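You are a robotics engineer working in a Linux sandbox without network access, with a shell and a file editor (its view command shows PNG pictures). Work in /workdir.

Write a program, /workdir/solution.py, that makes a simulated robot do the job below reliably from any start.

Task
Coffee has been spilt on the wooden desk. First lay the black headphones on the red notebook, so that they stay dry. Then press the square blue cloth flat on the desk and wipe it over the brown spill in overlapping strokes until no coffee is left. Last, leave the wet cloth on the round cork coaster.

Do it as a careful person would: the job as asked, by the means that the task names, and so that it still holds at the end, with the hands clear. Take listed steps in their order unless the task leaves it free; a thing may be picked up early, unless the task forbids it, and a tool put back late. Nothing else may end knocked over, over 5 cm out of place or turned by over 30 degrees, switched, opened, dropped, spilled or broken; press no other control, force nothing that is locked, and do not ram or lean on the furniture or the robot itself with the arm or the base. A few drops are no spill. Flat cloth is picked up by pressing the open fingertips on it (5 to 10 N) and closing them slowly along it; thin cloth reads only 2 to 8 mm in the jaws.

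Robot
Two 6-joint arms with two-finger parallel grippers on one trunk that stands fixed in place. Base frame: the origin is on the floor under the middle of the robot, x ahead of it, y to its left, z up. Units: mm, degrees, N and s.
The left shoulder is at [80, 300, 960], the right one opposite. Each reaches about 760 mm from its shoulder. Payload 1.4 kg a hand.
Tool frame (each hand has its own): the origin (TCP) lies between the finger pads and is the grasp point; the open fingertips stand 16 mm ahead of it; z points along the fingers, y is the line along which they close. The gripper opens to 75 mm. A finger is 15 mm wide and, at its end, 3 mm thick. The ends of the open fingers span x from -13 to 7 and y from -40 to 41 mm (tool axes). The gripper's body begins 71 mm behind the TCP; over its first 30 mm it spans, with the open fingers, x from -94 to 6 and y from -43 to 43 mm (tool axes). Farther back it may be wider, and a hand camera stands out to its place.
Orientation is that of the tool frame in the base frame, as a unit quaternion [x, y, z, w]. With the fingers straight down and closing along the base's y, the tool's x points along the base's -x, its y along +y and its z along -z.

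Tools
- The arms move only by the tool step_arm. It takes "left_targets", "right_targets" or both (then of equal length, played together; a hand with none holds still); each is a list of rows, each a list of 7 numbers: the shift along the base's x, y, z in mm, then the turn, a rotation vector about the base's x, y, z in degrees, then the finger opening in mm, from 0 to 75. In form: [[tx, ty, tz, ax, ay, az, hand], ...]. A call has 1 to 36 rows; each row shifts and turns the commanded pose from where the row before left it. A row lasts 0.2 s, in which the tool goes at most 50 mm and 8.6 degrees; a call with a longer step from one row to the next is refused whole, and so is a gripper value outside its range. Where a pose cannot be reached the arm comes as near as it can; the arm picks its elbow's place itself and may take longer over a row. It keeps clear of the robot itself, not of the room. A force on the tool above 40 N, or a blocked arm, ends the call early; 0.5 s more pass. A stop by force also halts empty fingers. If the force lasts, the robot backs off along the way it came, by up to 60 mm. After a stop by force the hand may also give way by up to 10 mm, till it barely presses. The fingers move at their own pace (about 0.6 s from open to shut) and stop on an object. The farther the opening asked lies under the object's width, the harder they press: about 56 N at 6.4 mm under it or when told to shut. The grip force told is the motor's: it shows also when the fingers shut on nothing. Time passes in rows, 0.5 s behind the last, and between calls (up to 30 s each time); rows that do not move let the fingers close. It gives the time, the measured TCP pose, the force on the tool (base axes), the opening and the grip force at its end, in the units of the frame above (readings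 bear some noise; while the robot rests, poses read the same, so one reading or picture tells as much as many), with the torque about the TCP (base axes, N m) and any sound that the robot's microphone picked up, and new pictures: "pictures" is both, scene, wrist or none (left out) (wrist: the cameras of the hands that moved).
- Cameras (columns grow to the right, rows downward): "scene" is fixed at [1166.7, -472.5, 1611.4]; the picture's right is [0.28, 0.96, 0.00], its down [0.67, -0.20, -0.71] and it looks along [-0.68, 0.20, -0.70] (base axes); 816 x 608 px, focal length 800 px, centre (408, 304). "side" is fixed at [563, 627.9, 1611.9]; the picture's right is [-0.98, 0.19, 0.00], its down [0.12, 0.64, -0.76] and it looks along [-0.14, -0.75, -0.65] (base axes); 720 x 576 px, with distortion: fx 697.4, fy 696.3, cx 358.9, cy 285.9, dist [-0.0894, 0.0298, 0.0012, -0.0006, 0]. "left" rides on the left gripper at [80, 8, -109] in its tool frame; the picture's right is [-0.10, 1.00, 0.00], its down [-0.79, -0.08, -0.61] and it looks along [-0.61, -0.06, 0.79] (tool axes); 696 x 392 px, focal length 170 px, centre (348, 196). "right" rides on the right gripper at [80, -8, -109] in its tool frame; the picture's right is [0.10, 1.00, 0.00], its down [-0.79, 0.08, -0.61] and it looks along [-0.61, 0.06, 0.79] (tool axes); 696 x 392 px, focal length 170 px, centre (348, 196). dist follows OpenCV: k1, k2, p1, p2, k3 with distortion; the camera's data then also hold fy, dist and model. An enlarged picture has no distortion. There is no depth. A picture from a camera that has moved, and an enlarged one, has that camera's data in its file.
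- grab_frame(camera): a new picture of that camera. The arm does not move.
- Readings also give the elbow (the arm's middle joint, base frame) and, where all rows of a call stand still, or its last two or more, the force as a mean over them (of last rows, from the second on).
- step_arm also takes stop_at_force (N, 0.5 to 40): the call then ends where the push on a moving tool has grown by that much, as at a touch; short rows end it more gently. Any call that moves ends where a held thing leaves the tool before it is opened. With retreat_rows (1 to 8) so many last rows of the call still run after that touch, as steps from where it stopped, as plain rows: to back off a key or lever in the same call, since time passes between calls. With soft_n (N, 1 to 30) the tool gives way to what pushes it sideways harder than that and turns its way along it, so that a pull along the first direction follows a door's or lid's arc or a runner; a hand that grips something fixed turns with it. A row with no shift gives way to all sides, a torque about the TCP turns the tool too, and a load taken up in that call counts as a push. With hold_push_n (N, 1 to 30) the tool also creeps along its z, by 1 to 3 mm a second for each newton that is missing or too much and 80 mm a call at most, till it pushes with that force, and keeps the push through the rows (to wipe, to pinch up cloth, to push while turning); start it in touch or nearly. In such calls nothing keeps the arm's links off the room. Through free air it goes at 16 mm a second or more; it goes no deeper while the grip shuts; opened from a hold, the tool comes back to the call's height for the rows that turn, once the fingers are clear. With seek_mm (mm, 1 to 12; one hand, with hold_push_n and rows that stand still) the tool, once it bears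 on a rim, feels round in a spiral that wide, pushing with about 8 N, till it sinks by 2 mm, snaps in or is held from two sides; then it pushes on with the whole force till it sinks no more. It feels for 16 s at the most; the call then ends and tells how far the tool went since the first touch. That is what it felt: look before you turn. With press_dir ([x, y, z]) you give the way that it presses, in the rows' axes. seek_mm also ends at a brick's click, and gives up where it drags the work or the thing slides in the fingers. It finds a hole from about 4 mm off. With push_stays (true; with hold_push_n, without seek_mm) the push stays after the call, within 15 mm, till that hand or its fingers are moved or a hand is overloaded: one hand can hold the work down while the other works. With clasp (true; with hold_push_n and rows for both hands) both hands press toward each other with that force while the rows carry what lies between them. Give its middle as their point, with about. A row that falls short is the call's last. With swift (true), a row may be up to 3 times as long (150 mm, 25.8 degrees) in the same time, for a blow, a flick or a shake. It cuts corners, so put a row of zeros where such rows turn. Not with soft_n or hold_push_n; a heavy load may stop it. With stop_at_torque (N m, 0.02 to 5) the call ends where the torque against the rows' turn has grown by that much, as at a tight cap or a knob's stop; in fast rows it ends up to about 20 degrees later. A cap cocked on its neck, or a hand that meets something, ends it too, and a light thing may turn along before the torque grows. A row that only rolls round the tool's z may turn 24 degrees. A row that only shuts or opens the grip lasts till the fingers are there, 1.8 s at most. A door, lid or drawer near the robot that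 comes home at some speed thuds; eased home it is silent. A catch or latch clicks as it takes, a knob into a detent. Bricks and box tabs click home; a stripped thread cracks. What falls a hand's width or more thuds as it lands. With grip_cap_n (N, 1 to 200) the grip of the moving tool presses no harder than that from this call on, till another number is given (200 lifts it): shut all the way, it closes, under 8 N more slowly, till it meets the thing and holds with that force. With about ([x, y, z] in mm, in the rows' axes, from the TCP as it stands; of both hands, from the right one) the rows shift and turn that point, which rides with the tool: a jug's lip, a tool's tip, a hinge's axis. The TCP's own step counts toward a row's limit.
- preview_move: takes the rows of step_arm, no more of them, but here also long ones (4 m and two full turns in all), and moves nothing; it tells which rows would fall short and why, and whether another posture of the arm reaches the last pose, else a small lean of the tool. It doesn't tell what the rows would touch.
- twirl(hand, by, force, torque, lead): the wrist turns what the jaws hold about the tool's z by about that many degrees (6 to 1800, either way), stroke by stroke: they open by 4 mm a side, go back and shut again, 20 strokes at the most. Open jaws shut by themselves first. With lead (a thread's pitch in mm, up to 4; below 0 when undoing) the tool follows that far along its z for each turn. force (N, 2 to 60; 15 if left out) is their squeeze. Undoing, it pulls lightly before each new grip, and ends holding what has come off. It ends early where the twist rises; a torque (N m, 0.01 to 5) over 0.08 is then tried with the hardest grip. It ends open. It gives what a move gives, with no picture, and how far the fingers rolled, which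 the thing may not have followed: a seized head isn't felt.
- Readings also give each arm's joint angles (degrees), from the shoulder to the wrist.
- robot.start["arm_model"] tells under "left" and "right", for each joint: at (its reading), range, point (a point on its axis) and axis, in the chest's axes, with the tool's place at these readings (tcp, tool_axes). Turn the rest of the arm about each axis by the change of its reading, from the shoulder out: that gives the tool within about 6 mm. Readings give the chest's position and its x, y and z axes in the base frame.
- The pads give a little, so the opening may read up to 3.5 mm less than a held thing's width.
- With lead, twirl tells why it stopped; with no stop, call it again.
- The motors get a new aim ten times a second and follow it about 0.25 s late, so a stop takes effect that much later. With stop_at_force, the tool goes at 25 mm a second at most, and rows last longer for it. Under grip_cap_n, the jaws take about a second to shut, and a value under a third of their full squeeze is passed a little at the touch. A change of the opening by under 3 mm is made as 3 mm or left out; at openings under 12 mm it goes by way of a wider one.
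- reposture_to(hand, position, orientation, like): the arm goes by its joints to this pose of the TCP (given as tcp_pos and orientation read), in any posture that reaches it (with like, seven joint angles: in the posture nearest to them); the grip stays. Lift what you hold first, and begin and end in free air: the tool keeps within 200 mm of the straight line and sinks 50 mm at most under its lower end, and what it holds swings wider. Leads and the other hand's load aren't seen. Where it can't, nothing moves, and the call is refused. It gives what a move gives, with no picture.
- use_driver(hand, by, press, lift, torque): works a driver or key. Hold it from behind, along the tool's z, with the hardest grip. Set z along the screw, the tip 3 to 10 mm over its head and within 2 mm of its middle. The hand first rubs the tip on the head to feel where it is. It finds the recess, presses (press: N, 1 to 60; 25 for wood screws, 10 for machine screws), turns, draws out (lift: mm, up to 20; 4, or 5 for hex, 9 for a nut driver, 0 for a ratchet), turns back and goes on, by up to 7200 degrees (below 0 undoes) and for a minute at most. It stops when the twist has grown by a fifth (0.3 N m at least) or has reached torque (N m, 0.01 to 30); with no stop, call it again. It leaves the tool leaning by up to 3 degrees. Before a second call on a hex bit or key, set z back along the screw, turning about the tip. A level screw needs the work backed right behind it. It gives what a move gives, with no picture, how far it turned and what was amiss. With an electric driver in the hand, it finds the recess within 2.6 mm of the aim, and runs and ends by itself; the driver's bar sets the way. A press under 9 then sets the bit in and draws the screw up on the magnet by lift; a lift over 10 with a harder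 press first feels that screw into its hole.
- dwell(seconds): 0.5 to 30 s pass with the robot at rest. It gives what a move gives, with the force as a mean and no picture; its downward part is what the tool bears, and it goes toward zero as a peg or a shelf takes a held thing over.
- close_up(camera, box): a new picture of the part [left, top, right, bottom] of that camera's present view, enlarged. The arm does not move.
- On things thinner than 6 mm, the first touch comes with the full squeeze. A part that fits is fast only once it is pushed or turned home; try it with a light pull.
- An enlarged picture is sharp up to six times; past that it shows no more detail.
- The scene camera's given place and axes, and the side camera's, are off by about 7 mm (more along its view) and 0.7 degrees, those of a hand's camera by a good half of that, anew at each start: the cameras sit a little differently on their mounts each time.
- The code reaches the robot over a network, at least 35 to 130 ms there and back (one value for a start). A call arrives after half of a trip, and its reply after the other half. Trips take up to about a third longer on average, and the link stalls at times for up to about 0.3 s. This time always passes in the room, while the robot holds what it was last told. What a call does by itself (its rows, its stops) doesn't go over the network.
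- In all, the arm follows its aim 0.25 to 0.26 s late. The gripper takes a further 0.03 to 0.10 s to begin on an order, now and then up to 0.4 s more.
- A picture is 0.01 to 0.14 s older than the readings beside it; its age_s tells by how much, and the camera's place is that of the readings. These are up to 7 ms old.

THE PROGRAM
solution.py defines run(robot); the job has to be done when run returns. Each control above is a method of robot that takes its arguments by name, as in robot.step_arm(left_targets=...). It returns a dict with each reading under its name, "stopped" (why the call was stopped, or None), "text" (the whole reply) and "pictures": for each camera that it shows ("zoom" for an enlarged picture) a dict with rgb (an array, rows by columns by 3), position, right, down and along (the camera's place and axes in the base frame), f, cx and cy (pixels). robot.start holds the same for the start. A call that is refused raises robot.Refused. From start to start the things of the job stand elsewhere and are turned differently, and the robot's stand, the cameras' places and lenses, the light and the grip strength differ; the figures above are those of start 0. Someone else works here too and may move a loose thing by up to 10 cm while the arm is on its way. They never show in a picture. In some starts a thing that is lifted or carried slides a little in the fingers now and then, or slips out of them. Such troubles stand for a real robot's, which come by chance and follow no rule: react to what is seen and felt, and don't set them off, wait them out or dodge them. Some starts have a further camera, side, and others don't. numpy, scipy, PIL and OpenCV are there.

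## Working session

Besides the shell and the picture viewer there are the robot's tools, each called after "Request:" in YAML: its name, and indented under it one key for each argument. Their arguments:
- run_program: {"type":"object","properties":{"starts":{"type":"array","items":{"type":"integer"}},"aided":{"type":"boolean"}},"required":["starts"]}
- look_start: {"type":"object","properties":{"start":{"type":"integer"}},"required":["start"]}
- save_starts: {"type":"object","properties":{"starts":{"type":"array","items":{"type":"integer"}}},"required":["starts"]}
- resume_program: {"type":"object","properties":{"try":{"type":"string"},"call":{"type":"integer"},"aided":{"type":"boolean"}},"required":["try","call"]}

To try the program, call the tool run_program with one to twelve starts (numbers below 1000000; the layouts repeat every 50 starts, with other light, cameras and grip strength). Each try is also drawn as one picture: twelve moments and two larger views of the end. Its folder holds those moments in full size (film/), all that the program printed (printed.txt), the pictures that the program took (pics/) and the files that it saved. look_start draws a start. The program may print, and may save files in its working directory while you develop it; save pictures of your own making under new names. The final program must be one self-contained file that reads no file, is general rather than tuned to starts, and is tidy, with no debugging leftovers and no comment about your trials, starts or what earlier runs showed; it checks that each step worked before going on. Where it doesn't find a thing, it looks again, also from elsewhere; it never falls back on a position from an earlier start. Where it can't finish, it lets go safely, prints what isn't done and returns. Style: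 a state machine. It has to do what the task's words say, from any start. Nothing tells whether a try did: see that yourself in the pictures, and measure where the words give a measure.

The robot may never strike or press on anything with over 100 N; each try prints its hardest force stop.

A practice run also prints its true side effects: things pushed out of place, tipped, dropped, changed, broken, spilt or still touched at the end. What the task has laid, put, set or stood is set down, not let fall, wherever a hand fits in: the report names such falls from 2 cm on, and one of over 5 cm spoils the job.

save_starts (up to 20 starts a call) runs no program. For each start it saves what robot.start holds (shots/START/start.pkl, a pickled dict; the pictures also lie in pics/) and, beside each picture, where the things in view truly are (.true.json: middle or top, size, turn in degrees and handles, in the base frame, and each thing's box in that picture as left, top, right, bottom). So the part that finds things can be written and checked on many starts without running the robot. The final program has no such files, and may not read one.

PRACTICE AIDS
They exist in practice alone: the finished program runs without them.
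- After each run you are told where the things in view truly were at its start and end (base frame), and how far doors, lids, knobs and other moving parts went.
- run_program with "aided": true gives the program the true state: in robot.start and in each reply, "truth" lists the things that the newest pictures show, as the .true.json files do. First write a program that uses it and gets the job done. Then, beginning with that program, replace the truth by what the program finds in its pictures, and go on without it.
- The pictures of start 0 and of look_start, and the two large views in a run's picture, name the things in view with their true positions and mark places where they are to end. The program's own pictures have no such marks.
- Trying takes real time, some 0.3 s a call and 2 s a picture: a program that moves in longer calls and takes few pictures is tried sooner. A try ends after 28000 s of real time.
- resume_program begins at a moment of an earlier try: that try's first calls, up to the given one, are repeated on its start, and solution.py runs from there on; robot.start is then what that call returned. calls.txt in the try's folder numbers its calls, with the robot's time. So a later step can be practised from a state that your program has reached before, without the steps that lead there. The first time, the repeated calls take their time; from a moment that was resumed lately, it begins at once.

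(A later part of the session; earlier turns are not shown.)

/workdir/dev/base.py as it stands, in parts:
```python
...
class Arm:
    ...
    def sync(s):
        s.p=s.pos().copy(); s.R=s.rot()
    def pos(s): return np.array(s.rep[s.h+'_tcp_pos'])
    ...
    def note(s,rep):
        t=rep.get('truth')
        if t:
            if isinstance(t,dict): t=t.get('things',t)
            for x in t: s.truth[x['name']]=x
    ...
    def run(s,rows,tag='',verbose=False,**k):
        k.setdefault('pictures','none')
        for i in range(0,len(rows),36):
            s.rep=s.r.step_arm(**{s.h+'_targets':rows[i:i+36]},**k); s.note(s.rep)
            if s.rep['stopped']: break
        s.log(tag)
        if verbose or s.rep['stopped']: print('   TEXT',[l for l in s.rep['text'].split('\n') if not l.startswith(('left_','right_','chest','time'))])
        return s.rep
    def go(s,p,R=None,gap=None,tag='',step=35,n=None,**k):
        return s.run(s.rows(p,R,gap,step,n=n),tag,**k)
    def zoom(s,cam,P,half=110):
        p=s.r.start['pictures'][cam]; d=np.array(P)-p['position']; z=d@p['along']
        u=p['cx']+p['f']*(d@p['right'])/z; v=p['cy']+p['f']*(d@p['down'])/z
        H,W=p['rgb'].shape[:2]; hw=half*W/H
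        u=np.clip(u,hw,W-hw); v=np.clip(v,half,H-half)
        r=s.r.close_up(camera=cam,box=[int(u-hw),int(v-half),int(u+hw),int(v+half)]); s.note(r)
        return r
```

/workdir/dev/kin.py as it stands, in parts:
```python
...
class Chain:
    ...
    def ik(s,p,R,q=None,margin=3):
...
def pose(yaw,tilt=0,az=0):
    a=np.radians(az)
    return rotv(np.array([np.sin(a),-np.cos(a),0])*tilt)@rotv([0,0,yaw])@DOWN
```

View /workdir/runs/003_start23/film.png

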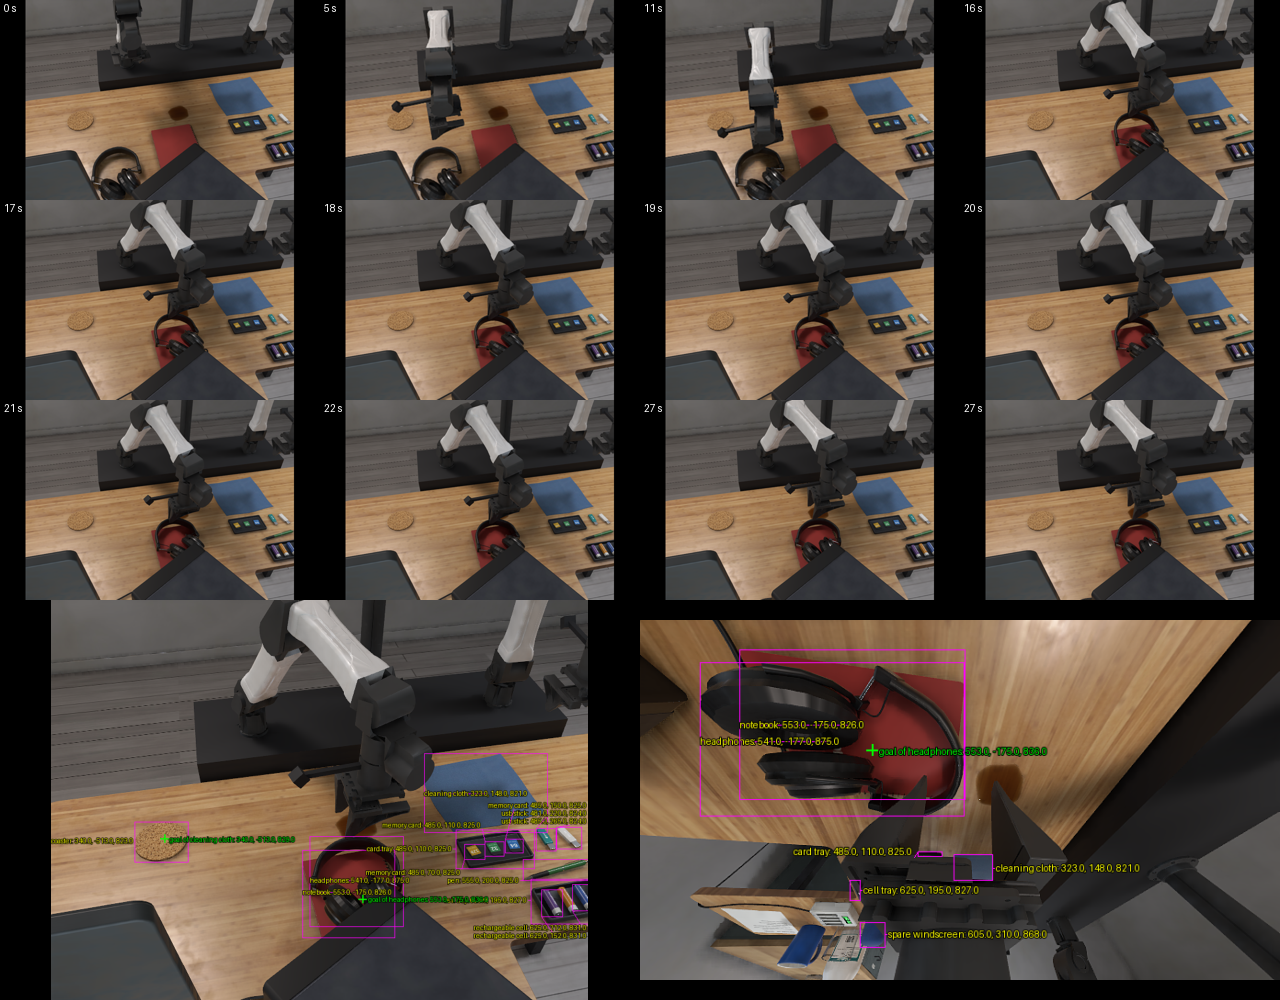

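```bash
cd /workdir; cat > dev/m.py <<'E'
import sys,cv2,numpy as np,glob
# montage: m.py ncols width gamma files...
n=int(sys.argv[1]); w=int(sys.argv[2]); g=float(sys.argv[3]); ims=[]
for f in sys.argv[4:]:
    im=cv2.imread(f); im=(255*(im/255.)**g).astype(np.uint8)
    im=cv2.resize(im,(w,int(im.shape[0]*w/im.shape[1])),interpolation=cv2.INTER_AREA)
    cv2.putText(im,(f.split('/')[1][4:].replace('start','s') if f.startswith('runs') else '')+' '+f.split('/')[-1][:-4],(4,16),0,.5,(0,255,255),1)
    ims.append(im)
while len(ims)%n: ims.append(ims[-1]*0)
rows=[]
for i in range(0,len(ims),n):
    h=max(x.shape[0] for x in ims[i:i+n])
    rows.append(np.hstack([np.pad(x,((0,h-x.shape[0]),(0,0),(0,0))) for x in ims[i:i+n]]))
cv2.imwrite('/workdir/out/a.png',np.vstack(rows))
E
R=runs/003_start23/pics; python3 dev/m.py 3 600 0.7 $R/{001,005,006,008,013,021}_right.png $R/{011,012,023}_zoom.png
```

```text
(no output)
```

View /workdir/out/a.png

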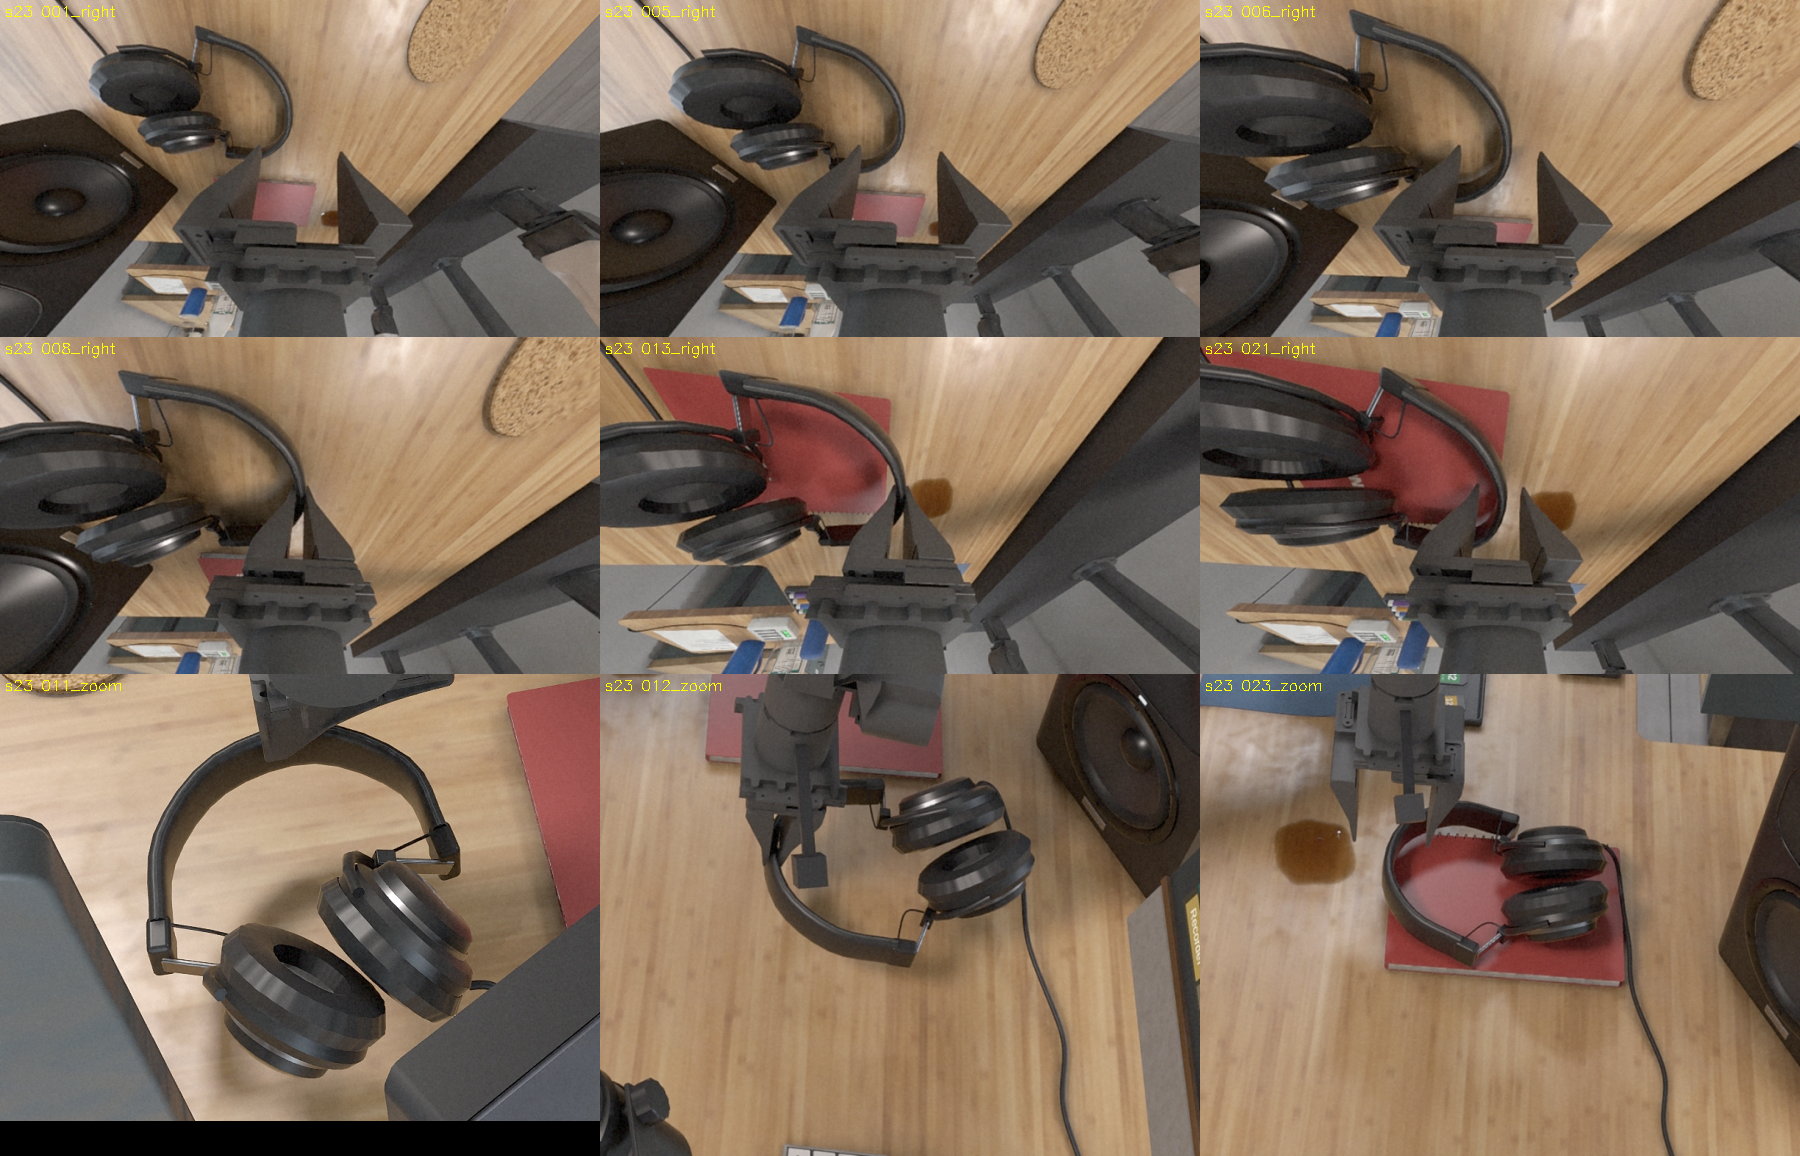

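```bash
cd /workdir/dev; cat > e2.py <<'E'
def cl(T):
    c=T.get('cleaning cloth'); print('    cloth',c['centre'],c.get('top_z'),c.get('lies_open'),np.array(c['own_corners']).astype(int).tolist())
def run(robot):
    a=Arm(robot,'right'); T=a.truth
    c=np.array(T['cleaning cloth']['centre']); co=np.array(T['coaster']['centre'])
    sp=np.array([380,-130,820.])
    g=np.r_[c[:2]+[0,-20],836]
    R=pose(60,4,55)
    a.go([300,-100,950],pose(40),tag='via')
    a.go(g+[0,0,30],R,tag='above',pictures='wrist')
    a.go(g+[0,0,4],R,tag='near',step=10)
    a.go(a.p,n=6,tag='press',hold_push_n=7,pictures='both',verbose=True)
    a.go(a.p,n=3,tag='still',verbose=True)
    cl(T)
    a.go(np.r_[sp[:2]+[-10,110],a.p[2]],step=15,tag='slide',hold_push_n=7,pictures='both',verbose=True)
    cl(T)
    a.go(np.r_[sp[:2]+[-10,-60],a.p[2]],step=15,tag='slide',hold_push_n=7,pictures='both',verbose=True)
    cl(T)
    a.go(a.p,gap=0,n=15,tag='pinch',hold_push_n=7,pictures='both',verbose=True)
    cl(T)
    a.go(a.p+[0,0,170],step=15,tag='lift',pictures='both',verbose=True)
    cl(T)
    a.go(np.r_[co[:2],a.p[2]],pose(0),step=25,tag='carry',pictures='both',verbose=True)
    cl(T)
    a.zoom('scene',sp,60)
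    a.go(np.r_[co[:2],850],step=15,tag='lower',pictures='both',verbose=True)
    cl(T)
    a.go(a.p,gap=50,n=6,tag='open')
    a.go(a.p+[0,0,120],step=20,tag='up',pictures='both')
    cl(T)
    a.zoom('scene',co,80)
E
cat kin.py base.py e2.py > ../solution.py
```

```text
(no output)
```

Request:
run_program:
  starts: [23]
  aided: true

```text
start 23: the program ran to its end; ended at 39 s after 15 calls; force stops 0; side effects: none; picture: runs/004_start23/film.png
truly, at the start (base frame, mm): headphones middle [621.0, -395.0, 862.0], turned -90.0 degrees; notebook middle [553.0, -175.0, 826.0], turned -88.0 degrees; cleaning cloth middle [323.0, 148.0, 821.0], its own corners [[213.0, 248.0, 821.0], [226.0, 41.0, 821.0], [425.0, 52.0, 821.0], [412.0, 258.0, 822.0]], 100% lying open; coaster middle [340.0, -513.0, 823.0], turned 161.0 degrees; usb stick middle [485.0, 265.0, 824.0], turned -78.0 degrees; usb stick middle [481.0, 220.0, 824.0], turned -90.0 degrees; memory card middle [485.0, 150.0, 825.0], turned -96.0 degrees; memory card middle [485.0, 110.0, 825.0], turned -89.0 degrees; card tray middle [485.0, 110.0, 825.0], turned -90.0 degrees; pen middle [555.0, 200.0, 825.0], turned -83.0 degrees; spare windscreen middle [605.0, 310.0, 868.0], turned -90.0 degrees; memory card middle [485.0, 70.0, 825.0], turned -82.0 degrees; rechargeable cell middle [625.0, 242.0, 831.0], turned -90.0 degrees; rechargeable cell middle [625.0, 212.0, 831.0], turned -90.0 degrees; cell tray middle [625.0, 195.0, 827.0], turned -90.0 degrees; rechargeable cell middle [625.0, 182.0, 831.0], turned -90.0 degrees
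truly, at the end (base frame, mm): headphones middle [621.0, -395.0, 862.0], turned -90.0 degrees; notebook middle [553.0, -175.0, 826.0], turned -88.0 degrees; cleaning cloth middle [349.0, -507.0, 835.0], its own corners [[305.0, -505.0, 827.0], [301.0, -472.0, 826.0], [312.0, -516.0, 830.0], [409.0, -465.0, 822.0]], 24% lying open; coaster middle [340.0, -513.0, 823.0], turned 161.0 degrees; ctrl key middle [554.0, -605.0, 826.0], slid to -0.0 (shut 0.0, open 2.0); usb stick middle [485.0, 265.0, 824.0], turned -78.0 degrees; fn key middle [554.0, -626.0, 826.0], slid to -0.0 (shut 0.0, open 2.0); usb stick middle [481.0, 220.0, 824.0], turned -90.0 degrees; alt key middle [554.0, -648.0, 826.0], slid to -0.0 (shut 0.0, open 2.0); shift key middle [573.0, -614.0, 827.0], slid to -0.0 (shut 0.0, open 2.0); letter z key middle [573.0, -645.0, 827.0], slid to -0.0 (shut 0.0, open 2.0); caps key middle [591.0, -610.0, 828.0], slid to -0.0 (shut 0.0, open 2.0); letter x key middle [572.0, -664.0, 827.0], slid to -0.0 (shut 0.0, open 2.0); letter a key middle [591.0, -636.0, 828.0], slid to -0.0 (shut 0.0, open 2.0); memory card middle [485.0, 150.0, 825.0], turned -96.0 degrees; tab key middle [610.0, -608.0, 828.0], slid to -0.0 (shut 0.0, open 2.0)
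truly, parts that move: ctrl key slides from 0 (shut) to 2 (open) mm: -0 at the start, -0 to -0 on the way, -0 at the end; fn key slides from 0 (shut) to 2 (open) mm: -0 at the start, -0 to -0 on the way, -0 at the end; alt key slides from 0 (shut) to 2 (open) mm: -0 at the start, -0 to -0 on the way, -0 at the end; shift key slides from 0 (shut) to 2 (open) mm: -0 at the start, -0 to -0 on the way, -0 at the end; letter z key slides from 0 (shut) to 2 (open) mm: -0 at the start, -0 to -0 on the way, -0 at the end; microphone turns from 0 (shut) to 25 (open) degrees: 0 at the start, 0 to 0 on the way, 0 at the end; caps key slides from 0 (shut) to 2 (open) mm: -0 at the start, -0 to -0 on the way, -0 at the end; letter x key slides from 0 (shut) to 2 (open) mm: -0 at the start, -0 to -0 on the way, -0 at the end
 257, 822]]
slide      t=11.1 cmd=[370. -20. 840.] err=[-1.5  2.3 -1.5] rot=[ 4.2 -0.4 -1.8] F=[1.2, 4.5, 9.6] M=[0.03, 0.21, -0.09] gap=75.0 gf=0.1 stop=None
   TEXT ["right joints allow a turn about the tool's z of: [140.0, -100.0]"]
    cloth [363.0, 30.0, 821.0] 835.0 1.0 [[242, 116, 821], [280, -87, 821], [476, -52, 821], [439, 150, 823]]
slide      t=14.2 cmd=[ 370. -190.  840.] err=[14.6 15.4 -2.7] rot=[ 7.3 -3.3 -1.7] F=[1.7, 6.5, 12.3] M=[0.02, 0.36, -0.17] gap=75.0 gf=0.0 stop=None
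   TEXT ["right joints allow a turn about the tool's z of: [160.0, -80.0]"]
    cloth [376.0, -116.0, 824.0] 851.0 0.88 [[257, -35, 821], [291, -199, 821], [441, -161, 829], [454, -3, 822]]
pinch      t=21.0 cmd=[ 370. -190.  840.] err=[ 9.2  1.9 -3.4] rot=[ 4.6 -2.5 -1.1] F=[-2.5, 3.7, 8.6] M=[-0.07, 0.08, -0.05] gap=2.4 gf=55.5 stop=None
   TEXT ["right joints allow a turn about the tool's z of: [160.0, -80.0]"]
    cloth [376.0, -140.0, 827.0] 851.0 0.68 [[255, -95, 821], [296, -186, 831], [428, -171, 821], [442, -26, 822]]
lift       t=24.1 cmd=[ 370. -190. 1010.] err=[ -2.6 -16.5 -27.3] rot=[ 0.2  1.2 -1.7] F=[-0.7, -0.6, -3.0] M=[0.07, -0.06, 0.01] gap=2.4 gf=54.8 stop=None
   TEXT ["right joints allow a turn about the tool's z of: [160.0, -80.0]"]
    cloth [372.0, -197.0, 907.0] 981.0 0.21 [[351, -237, 821], [330, -219, 898], [371, -233, 895], [366, -129, 821]]
carry      t=27.3 cmd=[ 340. -513. 1010.] err=[ -0.7 -17.8 -21.9] rot=[ 0.  -0.3 -0.9] F=[-3.2, 2.6, -0.8] M=[-0.05, -0.06, 0.08] gap=2.4 gf=55.0 stop=None
   TEXT ["right joints allow a turn about the tool's z of: [160.0, -80.0]"]
    cloth [349.0, -526.0, 911.0] 985.0 0.19 [[312, -512, 827], [303, -509, 902], [313, -531, 899], [412, -500, 821]]
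lower      t=30.3 cmd=[ 340. -513.  850.] err=[ -0.8 -20.5  -2. ] rot=[-0.8 -0.6 -1.1] F=[1.9, -2.5, 9.6] M=[0.09, -0.02, 0.09] gap=2.4 gf=54.9 stop=None
   TEXT ["right joints allow a turn about the tool's z of: [160.0, -80.0]"]
    cloth [350.0, -521.0, 833.0] 857.0 0.24 [[308, -514, 827], [306, -477, 827], [313, -528, 830], [410, -478, 821]]
open       t=37.1 cmd=[ 340. -513.  850.] err=[ -0.6 -26.7  -2. ] rot=[-2.7 -0.6 -1.4] F=[0.8, -1.4, 8.4] M=[0.19, 0.05, 0.03] gap=50.3 gf=0.1 stop=None
up         t=38.9 cmd=[ 340. -513.  970.] err=[ -3.4 -17.3 -25.7] rot=[ 0.1  1.1 -1.5] F=[0.2, -1.8, -2.0] M=[-0.11, 0.01, 0.05] gap=50.5 gf=0.1 stop=None
    cloth [349.0, -507.0, 835.0] 862.0 0.24 [[305, -505, 827], [301, -472, 826], [312, -516, 830], [409, -465, 822]]
```

```bash
cd /workdir; R=runs/004_start23/pics; head -12 runs/004_start23/printed.txt; python3 dev/m.py 3 600 0.8 $(ls $R/*_scene.png | sed -n '2,4p') $(ls $R/*_right.png | sed -n '3,5p')  $(ls $R/*_scene.png | sed -n '6p') $R/*zoom.png
```

```text
via        t=2.0 cmd=[ 300. -100.  950.] err=[-0.3 -2.9  0.2] rot=[ 0.2  0.2 -0.6] F=[-6.9, -4.8, -2.8] M=[0.05, 0.0, -0.07] gap=75.0 gf=0.0 stop=None
above      t=4.0 cmd=[323. 128. 866.] err=[ 7.2 -3.5 11.6] rot=[ 4.3 -2.2 -2. ] F=[-1.9, -4.3, -0.2] M=[0.47, -0.28, -0.05] gap=75.0 gf=0.1 stop=None
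near       t=5.3 cmd=[323. 128. 840.] err=[ -3.9 -20.    4.1] rot=[-0.5  1.1 -1.9] F=[7.7, 11.2, 2.4] M=[-0.05, 0.15, -0.05] gap=75.0 gf=0.1 stop=None
press      t=7.1 cmd=[323. 128. 840.] err=[ -4.3 -20.3   2.7] rot=[-0.1  0.8 -1.9] F=[4.7, 6.7, 4.5] M=[0.0, 0.21, -0.02] gap=75.0 gf=0.1 stop=None
   TEXT ["right joints allow a turn about the tool's z of: [120.0, -120.0]"]
still      t=8.3 cmd=[323. 128. 840.] err=[ -4.3 -20.3   2.8] rot=[-0.1  0.8 -1.9] F=[4.4, 6.7, 5.3] M=[-0.04, 0.18, -0.04] gap=75.0 gf=0.0 stop=None
   TEXT ["right joints allow a turn about the tool's z of: [120.0, -120.0]"]
    cloth [321.0, 147.0, 821.0] 822.0 1.0 [[212, 246, 821], [225, 39, 821], [423, 50, 821], [411, 257, 822]]
slide      t=11.1 cmd=[370. -20. 840.] err=[-1.5  2.3 -1.5] rot=[ 4.2 -0.4 -1.8] F=[1.2, 4.5, 9.6] M=[0.03, 0.21, -0.09] gap=75.0 gf=0.1 stop=None
   TEXT ["right joints allow a turn about the tool's z of: [140.0, -100.0]"]
    cloth [363.0, 30.0, 821.0] 835.0 1.0 [[242, 116, 821], [280, -87, 821], [476, -52, 821], [439, 150, 823]]
slide      t=14.2 cmd=[ 370. -190.  840.] err=[14.6 15.4 -2.7] rot=[ 7.3 -3.3 -1.7] F=[1.7, 6.5, 12.3] M=[0.02, 0.36, -0.17] gap=75.0 gf=0.0 stop=None
```

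View /workdir/out/a.png

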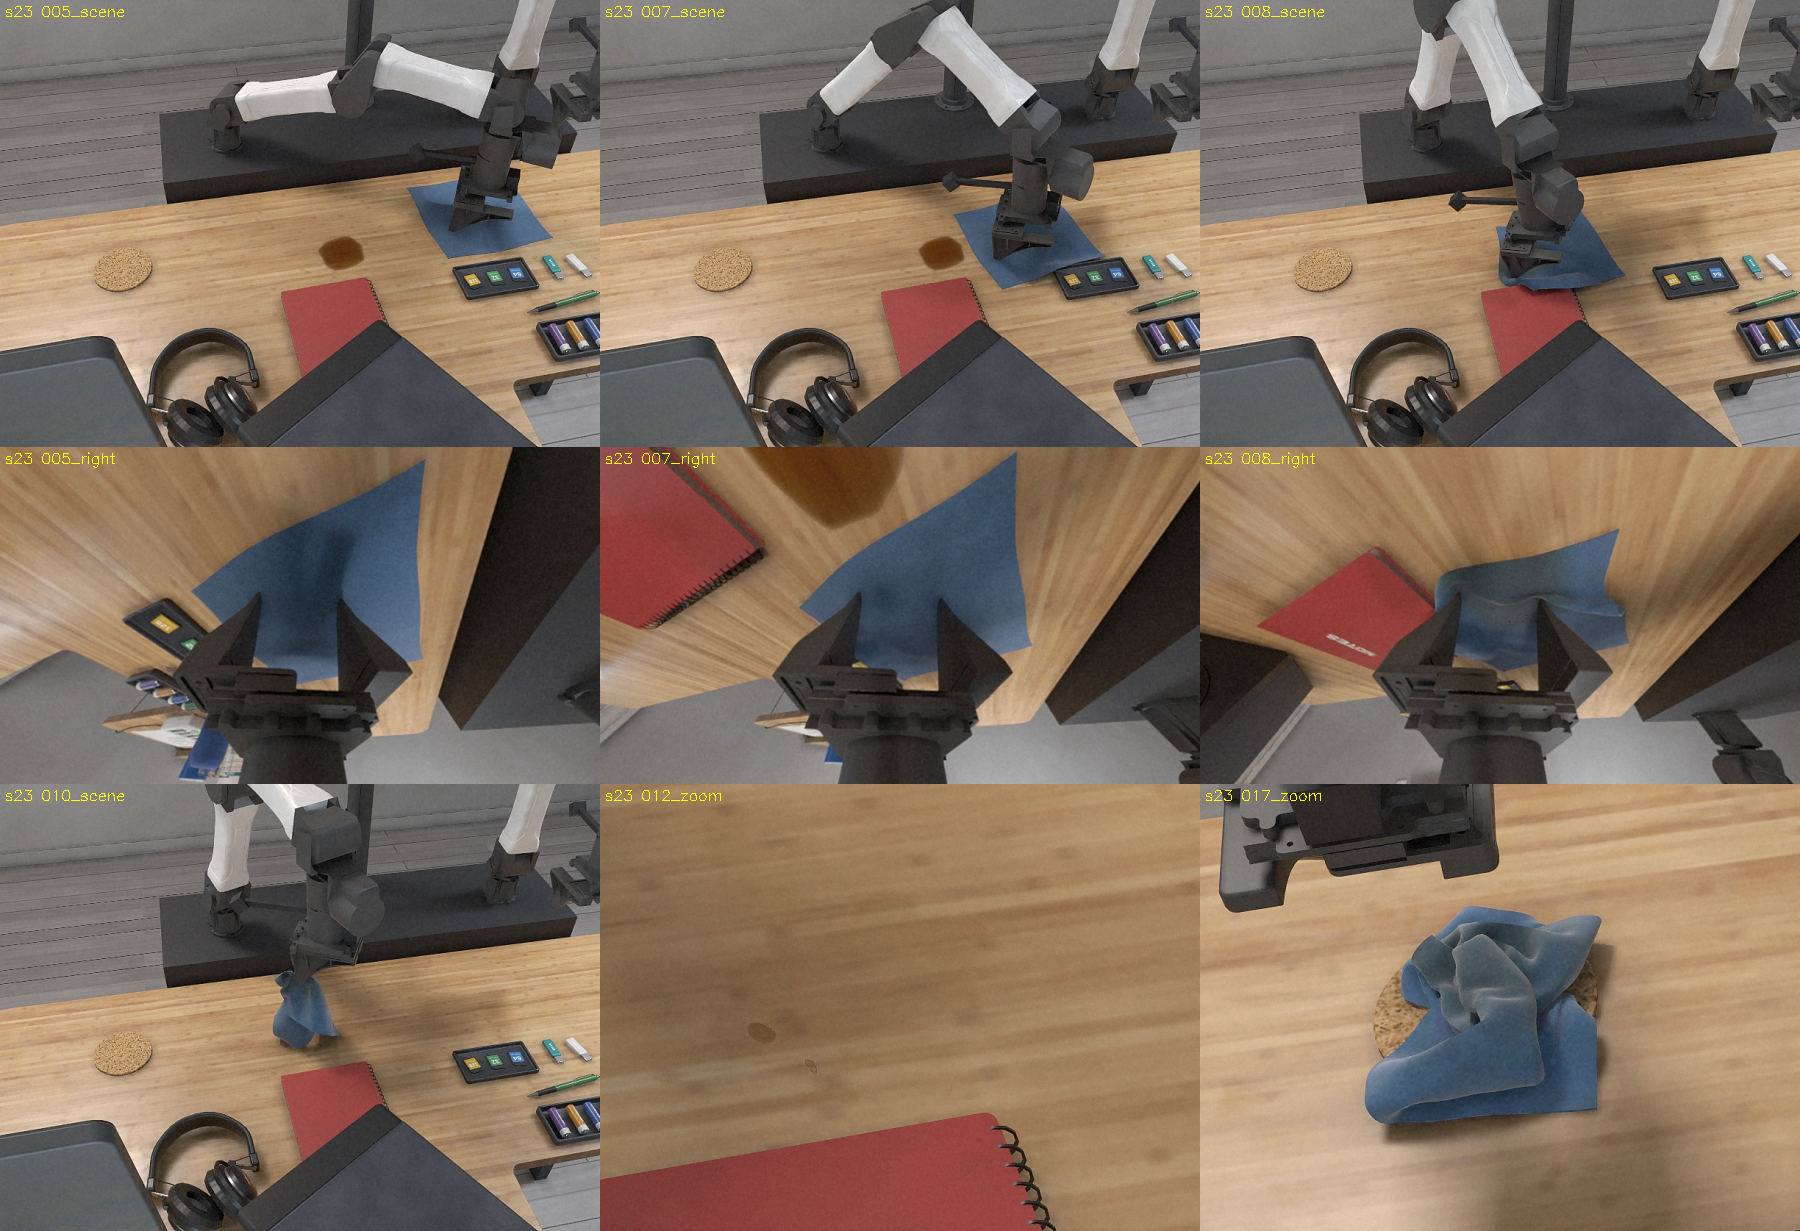

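```bash
cd /workdir/dev; python3 - <<'E'
s=open('base.py').read()
s=s.replace("""    def go(s,p,R=None,gap=None,tag='',step=35,n=None,**k):
""","""    def reach(s,p,yaw,lo=0):
        az=np.degrees(np.arctan2(p[1]+300,p[0]-60))
        for t in range(lo,70,2):
            q,e=s.ch.ik(np.array(p,float),pose(yaw,t,az))
            if e<1 and q[2]>36: return pose(yaw,t,az),t
    def to(s,p,R=None,gap=None,tag='',**k):
        R=s.R if R is None else R
        s.sync(); return s.go(p,R,gap,tag,**k)
    def go(s,p,R=None,gap=None,tag='',step=35,n=None,**k):
""").replace("""print('   TEXT',[l for l in s.rep['text'].split('\\n') if not l.startswith(('left_','right_','chest','time'))])""","""print('   TEXT',[l for l in s.rep['text'].split('\\n') if not l.startswith(('left_','right_','chest','time','right joints allow'))])""")
open('base.py','w').write(s)
E
cat > e3.py <<'E'
import sys
def cl(T):
    c=T.get('cleaning cloth'); print('    cloth',c['centre'],c.get('top_z'),c.get('lies_open'),np.array(c['own_corners']).astype(int).tolist())
def hpp(T):
    h=T['headphones']; print('    hp',h['centre'],h['yaw'],h['tilt'],h['foot_top_z'])
def phones(robot,a,T,yaw):
    hp=np.array(T['headphones']['centre']); nb=np.array(T['notebook']['centre'])
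    g=hp+[-96,0,-4]
    R,t=a.reach(g+[0,0,25],yaw-5); print('tilt',t)
    a.to(g-R[:,2]*70,R,tag='above',pictures='wrist')
    a.to(g,R,tag='down',step=15,pictures='wrist')
    a.go(a.p,gap=0,tag='close',n=10,pictures='both'); hpp(T)
    a.to(g+[0,0,25],R,tag='lift',step=8,pictures='both'); hpp(T)
    az=np.arctan2(nb[1]+300,nb[0]-60)
    p=np.r_[nb[:2]-115*np.array([np.cos(az),np.sin(az)]),g[2]+13]
    R2,t=a.reach(p+[0,0,15],yaw-5+np.degrees(az)); print('tilt',t)
    a.to(p+[0,0,15],R2,tag='carry',step=20,pictures='both'); hpp(T)
    a.to(p+[0,0,-15],R2,tag='lower',step=5,pictures='both'); hpp(T)
    for gp in (10,14,18,22,28,40):
        a.go(a.p,gap=gp,n=2,tag='open',pictures='scene'); hpp(T)
    a.to(a.pos()-R2[:,2]*70,R2,gap=60,tag='up',step=15,pictures='both'); hpp(T)
    robot.dwell(seconds=5); a.note(robot.grab_frame(camera='scene')); hpp(T)
    a.zoom('scene',nb,130)
def wipe(robot,a,T):
    c=np.array(T['cleaning cloth']['centre']); sp=np.array([430,-125,820.])
    a.zoom('scene',sp,50)
    g=np.r_[c[:2]+[0,-30],836]
    R,t=a.reach(g+[0,0,20],55); print('tilt',t)
    a.to([300,-100,950],pose(40),tag='via')
    a.to(g+[0,0,20],R,tag='above')
    a.to(g+[0,0,3],R,tag='near',step=10)
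    a.go(a.p,n=6,tag='press',hold_push_n=6,press_dir=[0,0,-1])
    z=a.pos()[2]
    a.to([345,10,z],pose(0),step=15,tag='slide',hold_push_n=6,press_dir=[0,0,-1],pictures='both'); cl(T)
    for x,y in [(345,-125),(395,-125),(430,-125)]:
        a.p=a.pos()
        a.run(a.rows([x,10,z],step=15)+a.rows([x,y,z],step=15)+a.rows([x,40,z],step=15),tag='stroke',hold_push_n=6,press_dir=[0,0,-1],pictures='both'); cl(T)
        a.zoom('scene',sp,50)
def run(robot):
    a=Arm(robot,'right'); T=a.truth
    nb=T['notebook']['centre']
    if nb[0]==714: phones(robot,a,T,90)
    elif nb[0]==666: phones(robot,a,T,90)
    else: wipe(robot,a,T)
E
cat kin.py base.py e3.py > ../solution.py
```

```text
(no output)
```

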